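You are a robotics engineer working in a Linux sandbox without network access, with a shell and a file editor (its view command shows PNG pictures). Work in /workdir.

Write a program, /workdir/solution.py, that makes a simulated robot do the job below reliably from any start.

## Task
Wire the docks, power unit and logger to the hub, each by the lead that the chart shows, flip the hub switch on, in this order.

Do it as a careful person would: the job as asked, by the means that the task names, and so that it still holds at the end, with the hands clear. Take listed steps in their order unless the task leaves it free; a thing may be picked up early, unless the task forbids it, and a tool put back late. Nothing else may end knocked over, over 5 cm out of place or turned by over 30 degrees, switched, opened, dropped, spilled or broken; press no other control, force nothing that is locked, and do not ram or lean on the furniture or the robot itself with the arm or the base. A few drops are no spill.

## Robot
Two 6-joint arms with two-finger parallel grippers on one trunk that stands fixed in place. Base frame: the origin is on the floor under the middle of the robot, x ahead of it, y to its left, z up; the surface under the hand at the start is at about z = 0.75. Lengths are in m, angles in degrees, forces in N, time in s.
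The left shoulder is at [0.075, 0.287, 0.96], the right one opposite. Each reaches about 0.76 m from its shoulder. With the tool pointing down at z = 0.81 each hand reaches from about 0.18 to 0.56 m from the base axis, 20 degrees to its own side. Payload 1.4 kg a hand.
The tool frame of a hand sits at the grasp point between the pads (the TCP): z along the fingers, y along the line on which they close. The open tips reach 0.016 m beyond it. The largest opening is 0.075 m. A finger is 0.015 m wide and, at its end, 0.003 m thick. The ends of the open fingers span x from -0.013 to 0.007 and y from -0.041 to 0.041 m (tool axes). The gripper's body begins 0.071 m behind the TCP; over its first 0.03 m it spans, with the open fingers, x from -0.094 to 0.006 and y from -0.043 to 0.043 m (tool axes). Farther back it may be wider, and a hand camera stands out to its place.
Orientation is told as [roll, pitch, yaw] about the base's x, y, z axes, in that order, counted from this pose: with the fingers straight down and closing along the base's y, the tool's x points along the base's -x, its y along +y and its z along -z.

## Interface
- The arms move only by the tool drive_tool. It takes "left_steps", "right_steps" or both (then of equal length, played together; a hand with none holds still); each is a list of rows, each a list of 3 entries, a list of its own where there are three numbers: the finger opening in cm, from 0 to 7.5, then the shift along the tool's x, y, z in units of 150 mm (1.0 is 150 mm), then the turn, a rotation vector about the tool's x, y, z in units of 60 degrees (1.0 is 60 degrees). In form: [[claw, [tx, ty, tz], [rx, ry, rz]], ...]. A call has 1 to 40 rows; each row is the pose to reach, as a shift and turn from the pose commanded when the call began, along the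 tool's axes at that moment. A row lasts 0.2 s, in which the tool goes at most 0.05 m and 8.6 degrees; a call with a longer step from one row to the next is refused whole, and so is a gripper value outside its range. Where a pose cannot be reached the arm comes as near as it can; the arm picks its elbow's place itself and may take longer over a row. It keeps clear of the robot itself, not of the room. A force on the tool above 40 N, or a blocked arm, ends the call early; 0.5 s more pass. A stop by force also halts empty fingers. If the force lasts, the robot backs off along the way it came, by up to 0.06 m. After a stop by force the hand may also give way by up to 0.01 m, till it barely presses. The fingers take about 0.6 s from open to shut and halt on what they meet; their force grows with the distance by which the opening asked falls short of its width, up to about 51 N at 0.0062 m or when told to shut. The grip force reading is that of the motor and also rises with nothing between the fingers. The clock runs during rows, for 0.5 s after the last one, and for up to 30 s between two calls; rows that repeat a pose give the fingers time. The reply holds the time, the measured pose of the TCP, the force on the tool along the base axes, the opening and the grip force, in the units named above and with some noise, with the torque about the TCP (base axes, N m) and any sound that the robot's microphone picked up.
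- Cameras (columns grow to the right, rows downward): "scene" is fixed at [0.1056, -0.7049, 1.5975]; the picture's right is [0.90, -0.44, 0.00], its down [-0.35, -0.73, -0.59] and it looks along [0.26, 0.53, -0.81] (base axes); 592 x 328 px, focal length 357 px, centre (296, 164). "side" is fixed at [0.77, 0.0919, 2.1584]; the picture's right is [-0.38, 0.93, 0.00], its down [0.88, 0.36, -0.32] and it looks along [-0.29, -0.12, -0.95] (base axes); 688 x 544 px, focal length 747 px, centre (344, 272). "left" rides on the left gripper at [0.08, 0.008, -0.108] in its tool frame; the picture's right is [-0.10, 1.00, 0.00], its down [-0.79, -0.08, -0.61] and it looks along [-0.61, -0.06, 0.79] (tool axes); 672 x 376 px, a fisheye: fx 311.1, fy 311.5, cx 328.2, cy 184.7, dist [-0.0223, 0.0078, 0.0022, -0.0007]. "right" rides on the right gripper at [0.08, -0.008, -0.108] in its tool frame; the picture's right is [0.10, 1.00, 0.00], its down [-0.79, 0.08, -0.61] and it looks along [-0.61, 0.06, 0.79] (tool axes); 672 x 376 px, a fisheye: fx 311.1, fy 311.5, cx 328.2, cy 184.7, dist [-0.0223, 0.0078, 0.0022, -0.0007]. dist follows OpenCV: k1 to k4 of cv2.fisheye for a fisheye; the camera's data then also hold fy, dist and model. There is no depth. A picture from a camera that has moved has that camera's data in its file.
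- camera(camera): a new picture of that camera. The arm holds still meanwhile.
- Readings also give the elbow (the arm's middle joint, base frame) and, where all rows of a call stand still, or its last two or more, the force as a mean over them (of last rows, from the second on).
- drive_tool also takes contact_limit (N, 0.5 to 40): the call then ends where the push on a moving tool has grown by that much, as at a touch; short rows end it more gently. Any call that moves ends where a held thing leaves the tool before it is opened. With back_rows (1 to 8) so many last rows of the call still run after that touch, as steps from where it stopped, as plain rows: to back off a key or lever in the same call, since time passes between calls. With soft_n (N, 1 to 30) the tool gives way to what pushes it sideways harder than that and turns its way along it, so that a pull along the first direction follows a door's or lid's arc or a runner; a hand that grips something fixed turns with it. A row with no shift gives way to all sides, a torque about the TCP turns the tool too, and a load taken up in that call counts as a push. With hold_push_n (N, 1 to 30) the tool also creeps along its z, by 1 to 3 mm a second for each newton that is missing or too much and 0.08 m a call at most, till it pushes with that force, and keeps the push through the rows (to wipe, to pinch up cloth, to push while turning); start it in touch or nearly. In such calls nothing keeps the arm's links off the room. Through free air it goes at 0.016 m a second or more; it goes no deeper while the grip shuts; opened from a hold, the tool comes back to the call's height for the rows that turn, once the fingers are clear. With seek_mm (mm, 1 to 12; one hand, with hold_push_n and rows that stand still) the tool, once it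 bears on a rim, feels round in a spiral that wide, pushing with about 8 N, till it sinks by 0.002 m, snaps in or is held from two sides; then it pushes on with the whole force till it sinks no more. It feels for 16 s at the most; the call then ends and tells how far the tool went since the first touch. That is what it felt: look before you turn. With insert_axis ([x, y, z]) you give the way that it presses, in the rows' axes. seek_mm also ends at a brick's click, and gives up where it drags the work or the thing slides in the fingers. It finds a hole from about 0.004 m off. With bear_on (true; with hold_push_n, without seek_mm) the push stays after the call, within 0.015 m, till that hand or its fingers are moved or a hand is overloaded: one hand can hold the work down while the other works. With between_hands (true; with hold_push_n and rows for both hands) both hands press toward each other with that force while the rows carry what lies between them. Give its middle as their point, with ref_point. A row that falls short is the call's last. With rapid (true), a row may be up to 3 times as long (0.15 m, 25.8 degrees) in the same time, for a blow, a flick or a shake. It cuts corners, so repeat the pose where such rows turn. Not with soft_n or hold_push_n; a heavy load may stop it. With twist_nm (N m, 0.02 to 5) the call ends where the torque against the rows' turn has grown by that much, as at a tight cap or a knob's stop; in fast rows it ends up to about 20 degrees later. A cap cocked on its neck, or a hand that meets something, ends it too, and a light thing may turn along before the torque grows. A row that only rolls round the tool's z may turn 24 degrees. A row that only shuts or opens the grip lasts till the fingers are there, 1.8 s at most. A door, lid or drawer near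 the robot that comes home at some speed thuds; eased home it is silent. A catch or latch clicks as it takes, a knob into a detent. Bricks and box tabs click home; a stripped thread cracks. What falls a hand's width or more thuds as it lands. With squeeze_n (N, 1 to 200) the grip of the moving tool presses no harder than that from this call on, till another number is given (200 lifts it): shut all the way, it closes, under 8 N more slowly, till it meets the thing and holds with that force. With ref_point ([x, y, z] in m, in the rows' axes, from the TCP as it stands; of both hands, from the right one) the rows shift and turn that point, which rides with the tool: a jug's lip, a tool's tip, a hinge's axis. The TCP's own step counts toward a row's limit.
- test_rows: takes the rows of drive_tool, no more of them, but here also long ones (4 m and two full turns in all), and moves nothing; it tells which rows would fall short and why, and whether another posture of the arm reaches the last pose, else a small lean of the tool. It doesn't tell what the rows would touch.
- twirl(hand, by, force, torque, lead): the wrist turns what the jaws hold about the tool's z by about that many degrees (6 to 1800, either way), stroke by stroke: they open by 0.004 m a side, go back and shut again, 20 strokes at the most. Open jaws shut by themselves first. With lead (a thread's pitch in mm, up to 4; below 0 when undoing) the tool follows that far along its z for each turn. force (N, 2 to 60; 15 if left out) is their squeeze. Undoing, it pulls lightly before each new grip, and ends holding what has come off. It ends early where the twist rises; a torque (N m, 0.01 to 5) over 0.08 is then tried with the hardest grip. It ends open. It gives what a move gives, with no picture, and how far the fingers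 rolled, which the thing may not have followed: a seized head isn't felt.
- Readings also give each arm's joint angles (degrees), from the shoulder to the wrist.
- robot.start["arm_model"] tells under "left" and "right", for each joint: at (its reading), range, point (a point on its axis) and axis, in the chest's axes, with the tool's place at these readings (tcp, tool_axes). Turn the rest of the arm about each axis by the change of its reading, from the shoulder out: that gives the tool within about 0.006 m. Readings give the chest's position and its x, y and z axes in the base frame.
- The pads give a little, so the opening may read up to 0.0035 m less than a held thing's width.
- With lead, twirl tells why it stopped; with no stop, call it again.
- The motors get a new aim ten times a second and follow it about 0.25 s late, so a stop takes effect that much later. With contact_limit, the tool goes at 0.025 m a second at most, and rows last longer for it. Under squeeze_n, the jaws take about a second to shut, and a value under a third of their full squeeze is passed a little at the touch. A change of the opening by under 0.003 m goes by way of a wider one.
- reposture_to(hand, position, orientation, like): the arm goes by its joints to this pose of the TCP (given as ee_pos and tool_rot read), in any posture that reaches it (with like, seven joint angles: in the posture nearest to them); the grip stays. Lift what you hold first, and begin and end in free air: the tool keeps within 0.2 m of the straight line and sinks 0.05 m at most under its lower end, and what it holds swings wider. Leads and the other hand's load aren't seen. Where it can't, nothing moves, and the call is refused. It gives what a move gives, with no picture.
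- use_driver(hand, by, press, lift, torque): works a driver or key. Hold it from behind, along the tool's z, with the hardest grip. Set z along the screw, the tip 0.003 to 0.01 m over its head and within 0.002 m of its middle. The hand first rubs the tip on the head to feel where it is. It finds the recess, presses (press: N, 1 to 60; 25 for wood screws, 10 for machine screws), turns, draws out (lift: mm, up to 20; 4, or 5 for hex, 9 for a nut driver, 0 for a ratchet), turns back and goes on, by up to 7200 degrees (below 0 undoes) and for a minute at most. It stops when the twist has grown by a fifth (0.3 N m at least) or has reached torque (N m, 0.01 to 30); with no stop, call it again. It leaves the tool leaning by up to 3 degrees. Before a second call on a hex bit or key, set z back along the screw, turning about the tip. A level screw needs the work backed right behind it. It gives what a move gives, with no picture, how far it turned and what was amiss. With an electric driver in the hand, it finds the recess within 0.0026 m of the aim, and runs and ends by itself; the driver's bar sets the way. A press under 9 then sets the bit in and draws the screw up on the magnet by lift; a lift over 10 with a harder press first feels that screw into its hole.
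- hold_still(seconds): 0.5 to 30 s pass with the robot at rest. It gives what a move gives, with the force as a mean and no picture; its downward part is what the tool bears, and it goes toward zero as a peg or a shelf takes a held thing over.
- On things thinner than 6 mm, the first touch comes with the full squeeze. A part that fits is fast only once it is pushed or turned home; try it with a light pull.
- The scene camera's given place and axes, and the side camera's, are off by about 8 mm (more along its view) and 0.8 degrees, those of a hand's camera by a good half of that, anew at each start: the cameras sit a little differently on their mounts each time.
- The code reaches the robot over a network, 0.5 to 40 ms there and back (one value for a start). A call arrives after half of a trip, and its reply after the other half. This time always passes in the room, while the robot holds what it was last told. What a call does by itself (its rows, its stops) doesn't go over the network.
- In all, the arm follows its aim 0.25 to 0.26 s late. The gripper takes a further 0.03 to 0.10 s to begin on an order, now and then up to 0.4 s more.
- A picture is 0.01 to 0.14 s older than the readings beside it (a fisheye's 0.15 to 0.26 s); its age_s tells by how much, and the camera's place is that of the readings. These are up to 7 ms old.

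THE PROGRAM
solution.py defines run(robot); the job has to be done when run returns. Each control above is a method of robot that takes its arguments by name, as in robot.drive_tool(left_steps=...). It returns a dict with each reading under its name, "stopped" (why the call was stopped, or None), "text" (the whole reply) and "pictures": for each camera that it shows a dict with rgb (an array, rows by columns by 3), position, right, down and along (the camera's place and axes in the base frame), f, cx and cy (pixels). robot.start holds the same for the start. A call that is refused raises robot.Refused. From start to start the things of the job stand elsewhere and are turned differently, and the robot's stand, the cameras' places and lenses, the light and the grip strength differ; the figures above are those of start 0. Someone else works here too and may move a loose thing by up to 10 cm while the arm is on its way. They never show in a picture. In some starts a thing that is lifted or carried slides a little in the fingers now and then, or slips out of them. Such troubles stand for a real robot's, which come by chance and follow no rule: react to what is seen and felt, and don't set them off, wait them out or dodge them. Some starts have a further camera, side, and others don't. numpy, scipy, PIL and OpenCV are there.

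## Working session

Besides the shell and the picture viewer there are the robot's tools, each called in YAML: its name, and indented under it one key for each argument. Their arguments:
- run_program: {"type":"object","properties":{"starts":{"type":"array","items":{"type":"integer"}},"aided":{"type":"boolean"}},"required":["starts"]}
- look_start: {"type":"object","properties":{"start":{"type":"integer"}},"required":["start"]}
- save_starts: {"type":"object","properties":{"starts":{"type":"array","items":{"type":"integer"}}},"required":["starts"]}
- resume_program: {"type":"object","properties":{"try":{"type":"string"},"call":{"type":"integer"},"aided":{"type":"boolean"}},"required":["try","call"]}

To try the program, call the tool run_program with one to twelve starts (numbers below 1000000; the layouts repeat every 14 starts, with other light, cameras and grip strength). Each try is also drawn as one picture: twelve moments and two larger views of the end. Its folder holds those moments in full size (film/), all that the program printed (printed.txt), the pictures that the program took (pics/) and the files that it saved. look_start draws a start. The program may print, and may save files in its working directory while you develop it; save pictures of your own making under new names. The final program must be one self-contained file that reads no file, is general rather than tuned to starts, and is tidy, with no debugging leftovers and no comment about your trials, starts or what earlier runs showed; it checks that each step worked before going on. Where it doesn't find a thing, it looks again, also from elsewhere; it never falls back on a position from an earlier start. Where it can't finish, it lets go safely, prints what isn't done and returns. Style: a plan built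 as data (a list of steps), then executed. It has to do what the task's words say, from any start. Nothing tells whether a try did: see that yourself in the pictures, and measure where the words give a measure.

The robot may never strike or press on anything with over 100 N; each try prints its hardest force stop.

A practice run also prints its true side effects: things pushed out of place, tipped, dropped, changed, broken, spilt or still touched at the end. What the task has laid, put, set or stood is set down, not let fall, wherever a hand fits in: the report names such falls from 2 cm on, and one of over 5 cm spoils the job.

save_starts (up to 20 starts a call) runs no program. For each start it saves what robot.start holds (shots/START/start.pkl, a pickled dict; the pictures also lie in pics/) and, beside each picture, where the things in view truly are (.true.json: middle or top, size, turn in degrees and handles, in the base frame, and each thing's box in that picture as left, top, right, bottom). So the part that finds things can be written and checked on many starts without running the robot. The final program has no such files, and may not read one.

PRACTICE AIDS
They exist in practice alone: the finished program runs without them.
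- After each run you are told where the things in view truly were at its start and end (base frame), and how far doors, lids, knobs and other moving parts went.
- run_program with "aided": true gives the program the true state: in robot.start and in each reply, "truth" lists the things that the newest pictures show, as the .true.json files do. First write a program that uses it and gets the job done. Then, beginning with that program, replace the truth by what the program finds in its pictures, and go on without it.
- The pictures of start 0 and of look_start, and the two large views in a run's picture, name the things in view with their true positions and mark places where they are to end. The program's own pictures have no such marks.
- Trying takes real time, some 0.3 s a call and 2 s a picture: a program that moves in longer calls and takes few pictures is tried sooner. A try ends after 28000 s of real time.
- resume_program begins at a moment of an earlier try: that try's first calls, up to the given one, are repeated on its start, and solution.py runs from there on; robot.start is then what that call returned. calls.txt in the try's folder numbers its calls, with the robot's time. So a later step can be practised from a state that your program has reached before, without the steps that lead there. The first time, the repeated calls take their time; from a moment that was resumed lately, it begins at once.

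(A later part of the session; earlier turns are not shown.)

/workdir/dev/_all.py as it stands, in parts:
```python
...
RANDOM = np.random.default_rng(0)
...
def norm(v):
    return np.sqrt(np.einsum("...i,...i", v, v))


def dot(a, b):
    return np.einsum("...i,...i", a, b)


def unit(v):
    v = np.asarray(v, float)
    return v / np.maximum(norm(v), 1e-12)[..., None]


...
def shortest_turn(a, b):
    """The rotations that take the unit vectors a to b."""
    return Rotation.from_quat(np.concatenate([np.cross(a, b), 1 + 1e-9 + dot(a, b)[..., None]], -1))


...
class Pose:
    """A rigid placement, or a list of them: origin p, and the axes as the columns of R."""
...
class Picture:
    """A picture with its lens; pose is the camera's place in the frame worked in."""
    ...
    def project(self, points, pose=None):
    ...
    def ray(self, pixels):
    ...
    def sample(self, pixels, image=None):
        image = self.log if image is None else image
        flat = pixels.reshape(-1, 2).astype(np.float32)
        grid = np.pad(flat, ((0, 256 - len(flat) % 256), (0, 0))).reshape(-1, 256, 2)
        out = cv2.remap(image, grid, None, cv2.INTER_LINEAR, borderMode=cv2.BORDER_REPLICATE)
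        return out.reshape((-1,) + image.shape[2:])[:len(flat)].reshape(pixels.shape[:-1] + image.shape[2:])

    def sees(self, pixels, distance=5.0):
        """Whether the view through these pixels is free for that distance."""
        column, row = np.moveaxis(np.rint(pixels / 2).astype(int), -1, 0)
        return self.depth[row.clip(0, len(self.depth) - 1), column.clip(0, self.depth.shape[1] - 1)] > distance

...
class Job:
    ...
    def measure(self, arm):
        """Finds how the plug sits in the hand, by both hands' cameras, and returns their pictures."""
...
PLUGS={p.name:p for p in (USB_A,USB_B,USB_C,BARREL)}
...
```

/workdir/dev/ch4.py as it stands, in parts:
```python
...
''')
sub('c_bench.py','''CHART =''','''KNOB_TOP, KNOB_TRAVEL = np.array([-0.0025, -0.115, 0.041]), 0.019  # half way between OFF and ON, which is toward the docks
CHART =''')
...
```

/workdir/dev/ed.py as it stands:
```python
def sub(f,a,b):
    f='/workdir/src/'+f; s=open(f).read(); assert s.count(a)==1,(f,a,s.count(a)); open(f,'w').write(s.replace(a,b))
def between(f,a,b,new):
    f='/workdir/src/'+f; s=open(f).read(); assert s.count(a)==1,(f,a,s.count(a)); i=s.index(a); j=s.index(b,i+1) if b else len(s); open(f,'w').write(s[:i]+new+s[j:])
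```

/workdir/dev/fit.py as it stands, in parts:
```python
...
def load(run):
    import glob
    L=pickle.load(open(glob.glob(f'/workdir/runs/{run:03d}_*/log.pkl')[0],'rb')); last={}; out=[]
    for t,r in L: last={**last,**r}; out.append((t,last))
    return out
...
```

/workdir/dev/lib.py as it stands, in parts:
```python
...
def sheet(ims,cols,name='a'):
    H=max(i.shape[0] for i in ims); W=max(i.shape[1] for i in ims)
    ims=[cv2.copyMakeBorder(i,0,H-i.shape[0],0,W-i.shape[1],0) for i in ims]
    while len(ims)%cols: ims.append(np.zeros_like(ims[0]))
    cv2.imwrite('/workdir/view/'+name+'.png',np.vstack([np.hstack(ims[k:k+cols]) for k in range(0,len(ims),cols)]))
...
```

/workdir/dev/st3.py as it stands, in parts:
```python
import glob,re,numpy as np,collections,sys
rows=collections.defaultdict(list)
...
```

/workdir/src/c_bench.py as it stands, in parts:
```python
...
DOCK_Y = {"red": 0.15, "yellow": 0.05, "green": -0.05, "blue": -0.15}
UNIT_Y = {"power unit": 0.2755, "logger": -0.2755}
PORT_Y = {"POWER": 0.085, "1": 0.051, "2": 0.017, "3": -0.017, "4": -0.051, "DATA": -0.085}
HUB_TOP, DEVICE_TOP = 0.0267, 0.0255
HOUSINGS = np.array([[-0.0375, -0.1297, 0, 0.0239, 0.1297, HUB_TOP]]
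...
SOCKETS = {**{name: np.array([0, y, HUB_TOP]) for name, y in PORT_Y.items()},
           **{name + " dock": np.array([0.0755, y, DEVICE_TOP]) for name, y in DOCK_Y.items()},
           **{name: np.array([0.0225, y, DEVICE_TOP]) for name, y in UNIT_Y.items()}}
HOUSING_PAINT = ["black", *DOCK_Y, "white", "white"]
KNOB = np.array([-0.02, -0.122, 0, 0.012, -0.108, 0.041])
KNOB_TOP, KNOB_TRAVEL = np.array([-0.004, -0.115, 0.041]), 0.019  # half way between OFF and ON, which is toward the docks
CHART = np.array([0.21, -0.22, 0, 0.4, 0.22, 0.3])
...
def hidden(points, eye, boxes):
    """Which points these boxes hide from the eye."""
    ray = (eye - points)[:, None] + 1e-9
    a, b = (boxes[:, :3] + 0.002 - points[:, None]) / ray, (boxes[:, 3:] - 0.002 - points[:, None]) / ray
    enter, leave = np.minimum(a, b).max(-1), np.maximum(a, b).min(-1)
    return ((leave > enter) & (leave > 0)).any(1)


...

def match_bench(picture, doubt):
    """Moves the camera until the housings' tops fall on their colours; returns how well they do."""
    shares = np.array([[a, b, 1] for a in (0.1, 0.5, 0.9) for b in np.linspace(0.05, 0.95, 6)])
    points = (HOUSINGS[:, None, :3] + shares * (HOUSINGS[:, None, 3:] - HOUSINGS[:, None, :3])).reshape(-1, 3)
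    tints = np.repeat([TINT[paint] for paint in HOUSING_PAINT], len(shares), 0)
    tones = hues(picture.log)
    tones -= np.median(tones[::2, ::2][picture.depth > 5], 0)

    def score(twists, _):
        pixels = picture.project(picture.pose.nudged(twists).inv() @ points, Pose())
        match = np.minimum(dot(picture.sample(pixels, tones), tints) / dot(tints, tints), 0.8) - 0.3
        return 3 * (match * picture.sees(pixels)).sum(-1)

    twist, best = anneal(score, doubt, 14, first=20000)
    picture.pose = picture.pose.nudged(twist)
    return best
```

```bash
cd /workdir/dev; cat > e4.py <<'E'
from ed import *
sub('c_bench.py','UNIT_Y = {"power unit": 0.2755, "logger": -0.2755}','UNIT_Y = {"power unit": 0.276, "logger": -0.276}')
between('c_bench.py','HUB_TOP, DEVICE_TOP =','MICE =','''HUB_TOP, DEVICE_TOP = 0.0268, 0.0257
HOUSINGS = np.array([[-0.0375, -0.1296, 0, 0.0237, 0.1296, HUB_TOP]]
                    + [[0.0551, y - 0.0368, 0, 0.0935, y + 0.0368, DEVICE_TOP] for y in DOCK_Y.values()]
                    + [[-0.0038, y - 0.0375, 0, 0.1056, y + 0.0375, DEVICE_TOP] for y in UNIT_Y.values()])
''')
sub('c_bench.py','np.array([0.0755, y, DEVICE_TOP])','np.array([0.0742, y, DEVICE_TOP])')
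sub('c_bench.py','''np.array([0.0225, y, DEVICE_TOP]) for name, y in UNIT_Y.items()}}
''','''np.array([0.0216, y, DEVICE_TOP]) for name, y in UNIT_Y.items()}}
MOUTHS = {"power unit": (0.0055, 0.0055), "logger": (0.0126, 0.0086), **{name + " dock": (0.009, 0.0034) for name in DOCK_Y}}
MOUTH_RISE = 0.0013  # a socket's dark mouth is seen this much above the housing's rounded edges
''')
sub('c_bench.py','np.array([-0.004, -0.115, 0.041]), 0.019','np.array([-0.0067, -0.115, 0.041]), 0.015')
sub('c_bench.py','return ((leave > enter) & (leave > 0)).any(1)','return ((leave > enter) & (leave > 0) & (enter < 1)).any(1)')
sub('c_bench.py','''def match_bench(''','''def centre_on_mouth(picture, socket, obstacle):
    """Turns the camera until the socket's dark mouth falls on its place. Returns whether it was seen past the obstacle."""
    if socket not in MOUTHS:
        return False
    middle, half = SOCKETS[socket] + MOUTH_RISE * Z, np.array([*MOUTHS[socket], 0]) / 2
    grid = np.array([[x, y, 0] for x in np.linspace(-1, 1, 7) for y in np.linspace(-1, 1, 7)])
    inside, ring = middle + 0.8 * half * grid, middle + (half + 0.002) * grid[np.abs(grid).max(1) == 1]
    box = np.concatenate([obstacle.min(0) - 0.002, obstacle.max(0) + 0.002])
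    if hidden(inside, picture.pose.p, box[None]).any() or not picture.sees(picture.project(ring), norm(middle - picture.pose.p) - 0.015).all():
        return False
    shifts = 0.25 * np.stack(np.meshgrid(range(-18, 19), range(-18, 19)), -1).reshape(-1, 1, 2)
    dark, light = (picture.sample(picture.project(points) + shifts, picture.log.max(-1)) for points in (inside, ring))
    contrast = np.percentile(light, 30, axis=1) - dark.mean(1)
    best = (contrast - 0.003 * dot(shifts, shifts)[:, 0]).argmax()
    picture.mouth = shifts[best, 0], contrast[best]  #D
    if contrast[best] < 0.18 or np.abs(shifts[best]).max() > 4.4:
        return False
    turn = shortest_turn(picture.ray(picture.project(middle) + shifts[best, 0]), unit(middle - picture.pose.p))
    picture.pose = Pose(picture.pose.p, turn.as_matrix() @ picture.pose.R)
    return True


def match_bench(''')
E
python3 e4.py; cat > m3.py <<'E'
from lib import *
ims=[]; st=collections=__import__('collections').Counter()
for f in sorted(glob.glob('/workdir/runs/030_*/show/*measure.pkl')):
    views,name,pose,guess=pickle.load(open(f,'rb')); plug=PLUGS[name]; P=Pose(*views[0][4][2])@Pose(*pose); tip=P@plug.tip
    s=min(MOUTHS,key=lambda s:norm(SOCKETS[s]-tip)); S=SOCKETS[s]
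    if norm(S+0.012*Z-tip)>0.008: continue
    for k,(data,cam,depth,behind,args) in enumerate(views):
        pic=Picture(data); pic.pose=Pose(*cam); pic.depth=depth.astype(np.float32); pic.mouth=None
        ok=centre_on_mouth(pic,s,P@plug.corners); st[s.split()[-1],k,'ok' if ok else 'weak' if pic.mouth else 'hid']+=1
        if RANDOM.random()<(0.5 if 'dock' in s else 0.15) and pic.mouth:
            half=22; sc=4; c=np.rint(pic.project(S+0.003*Z)).astype(int); off=c-half
            im=cv2.warpAffine(pic.rgb[...,::-1],np.float32([[sc,0,(-off[0]+.5)*sc-.5],[0,sc,(-off[1]+.5)*sc-.5]]),(2*half*sc,)*2,flags=cv2.INTER_CUBIC)
            im=np.clip(255*(im/np.percentile(im,99))**0.8,0,255).astype(np.uint8)
            for p in S+MOUTH_RISE*Z+np.array([[x*MOUTHS[s][0],y*MOUTHS[s][1],0] for x in(.5,-.5) for y in (.5,-.5)]):
                cv2.circle(im,tuple(np.rint((pic.project(p)-off+.5)*sc-.5).astype(int).tolist()),1,(255,255,255) if ok else (255,0,255),-1)
            cv2.putText(im,f'{k} {pic.mouth[0]} {pic.mouth[1]:.2f}',(2,10),0,0.38,(0,255,255),1); ims.append(im)
print(sorted(st.items())); sheet(ims[:60],10)
E
python3 m3.py
```

```text
[(('dock', 0, 'hid'), 6), (('dock', 0, 'ok'), 40), (('dock', 0, 'weak'), 7), (('dock', 1, 'hid'), 14), (('dock', 1, 'ok'), 1), (('dock', 1, 'weak'), 38), (('logger', 0, 'hid'), 24), (('logger', 0, 'ok'), 54), (('logger', 1, 'hid'), 1), (('logger', 1, 'ok'), 35), (('logger', 1, 'weak'), 42), (('unit', 0, 'hid'), 1), (('unit', 0, 'ok'), 8), (('unit', 0, 'weak'), 1), (('unit', 1, 'ok'), 1), (('unit', 1, 'weak'), 9)]
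```

View /workdir/view/a.png

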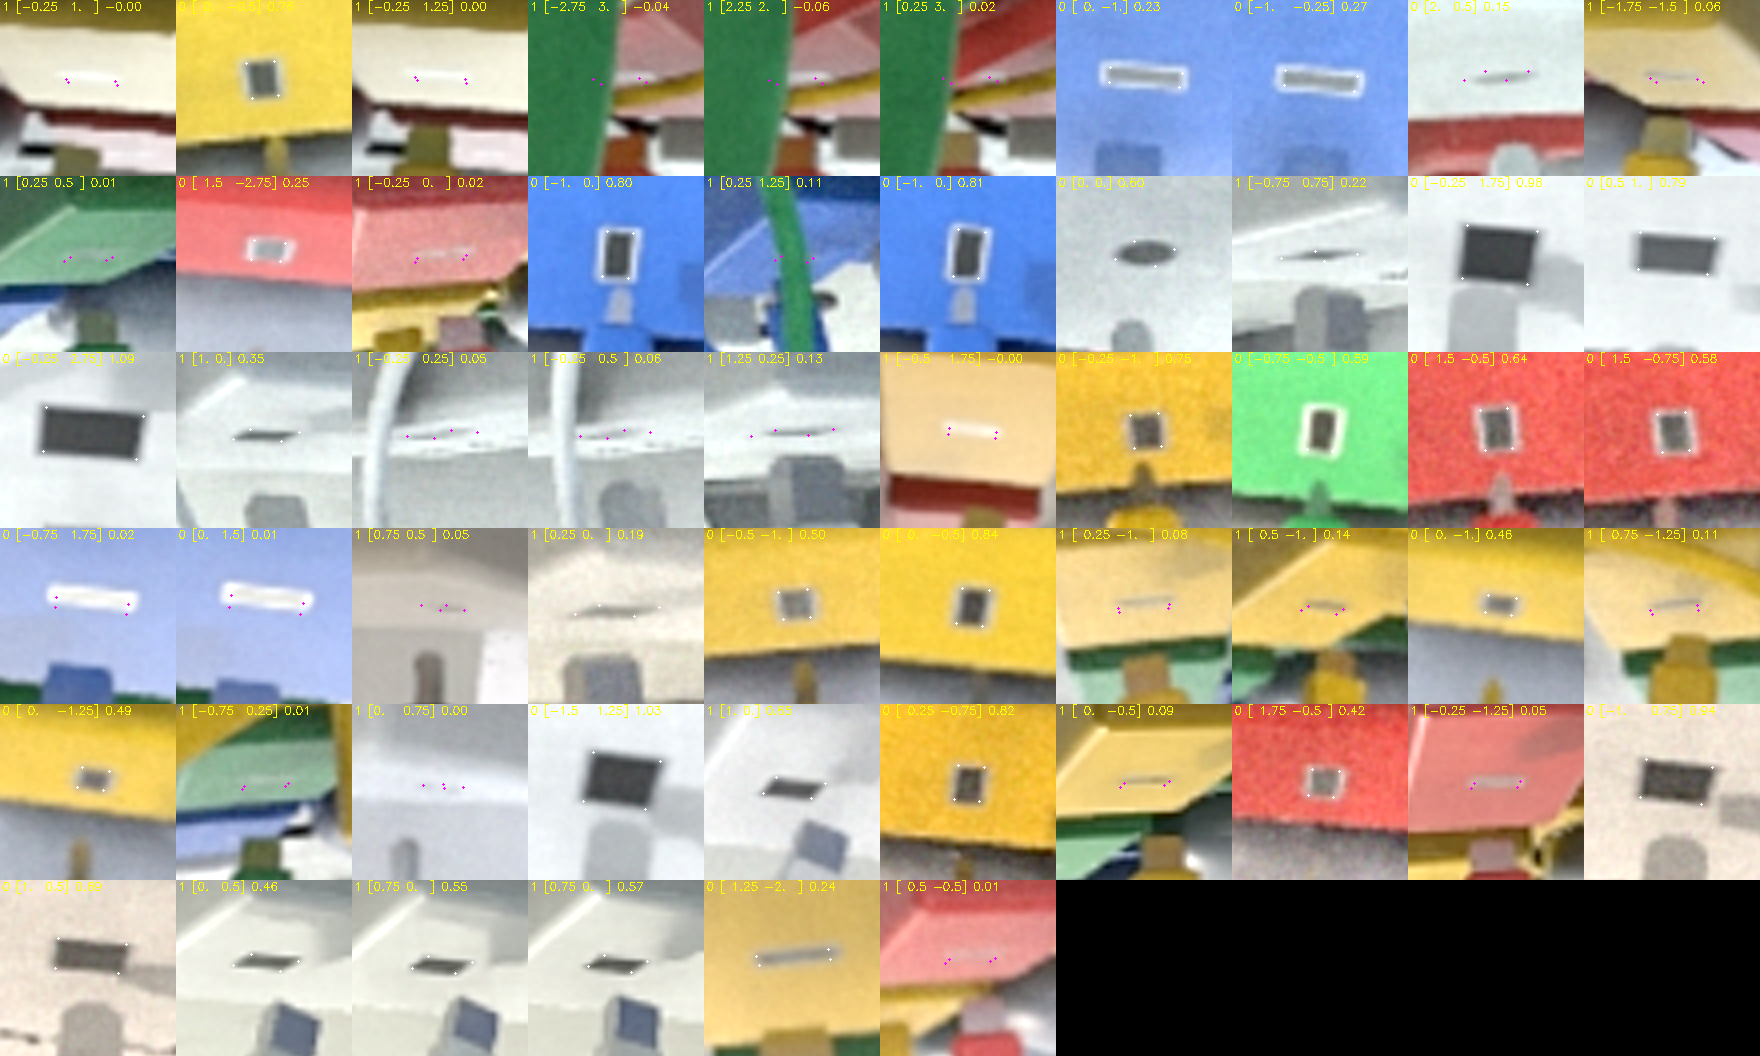

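```bash
cd /workdir/dev; cat > e5.py <<'E'
from ed import *
sub('c_bench.py','(0.009, 0.0034)','(0.0102, 0.0048)')
between('c_bench.py','def centre_on_mouth(','def match_bench(','''def centre_on_mouth(picture, socket, obstacle):
    """Turns the camera until the socket's mouth falls on its place. Returns whether that was seen, past the obstacle's corners."""
    middle, half = SOCKETS[socket] + MOUTH_RISE * Z, np.array([*MOUTHS.get(socket, (0, 0)), 0]) / 2
    sight, grid = middle - picture.pose.p, np.array([[x, y, 0] for x in np.linspace(-1, 1, 7) for y in np.linspace(-1, 1, 7)])
    mouth, box = middle + 0.85 * half * grid, np.concatenate([obstacle.min(0) - 0.002, obstacle.max(0) + 0.002])
    inside, ring = picture.project(mouth), picture.project(middle + (half + 0.004) * grid[np.abs(grid).max(1) == 1])
    if (socket not in MOUTHS or unit(sight)[2] > -0.17 or hidden(mouth, picture.pose.p, box[None]).any()
            or not picture.sees(ring, norm(sight) - 0.015).all()):
        return False
    unlike = np.minimum(norm(picture.log - np.median(picture.sample(ring), 0)), 1.2)
    shifts = 0.25 * np.stack(np.meshgrid(range(-18, 19), range(-18, 19)), -1).reshape(-1, 1, 2)
    contrast = picture.sample(inside + shifts, unlike).mean(1) - 1.5 * picture.sample(ring + shifts, unlike).mean(1)
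    best = (contrast - 0.003 * dot(shifts, shifts)[:, 0]).argmax()
    picture.mouth = shifts[best, 0], contrast[best]  #D
    if contrast[best] < 0.05 or np.abs(shifts[best]).max() > 4.4:
        return False
    turn = shortest_turn(picture.ray(picture.project(middle) + shifts[best, 0]), unit(sight))
    picture.pose = Pose(picture.pose.p, turn.as_matrix() @ picture.pose.R)
    return True


''')
E
python3 e5.py; sed -i 's/if RANDOM.random()<(0.5 if .dock. in s else 0.15) and pic.mouth:/if RANDOM.random()<(0.7 if "dock" in s else 0.25)*(1 if k else 0.4) and pic.mouth:/' m3.py; python3 m3.py
```

```text
[(('dock', 0, 'hid'), 8), (('dock', 0, 'ok'), 44), (('dock', 0, 'weak'), 1), (('dock', 1, 'hid'), 21), (('dock', 1, 'ok'), 20), (('dock', 1, 'weak'), 12), (('logger', 0, 'hid'), 25), (('logger', 0, 'ok'), 53), (('logger', 1, 'hid'), 48), (('logger', 1, 'ok'), 30), (('unit', 0, 'hid'), 2), (('unit', 0, 'ok'), 8), (('unit', 1, 'hid'), 8), (('unit', 1, 'ok'), 2)]
```

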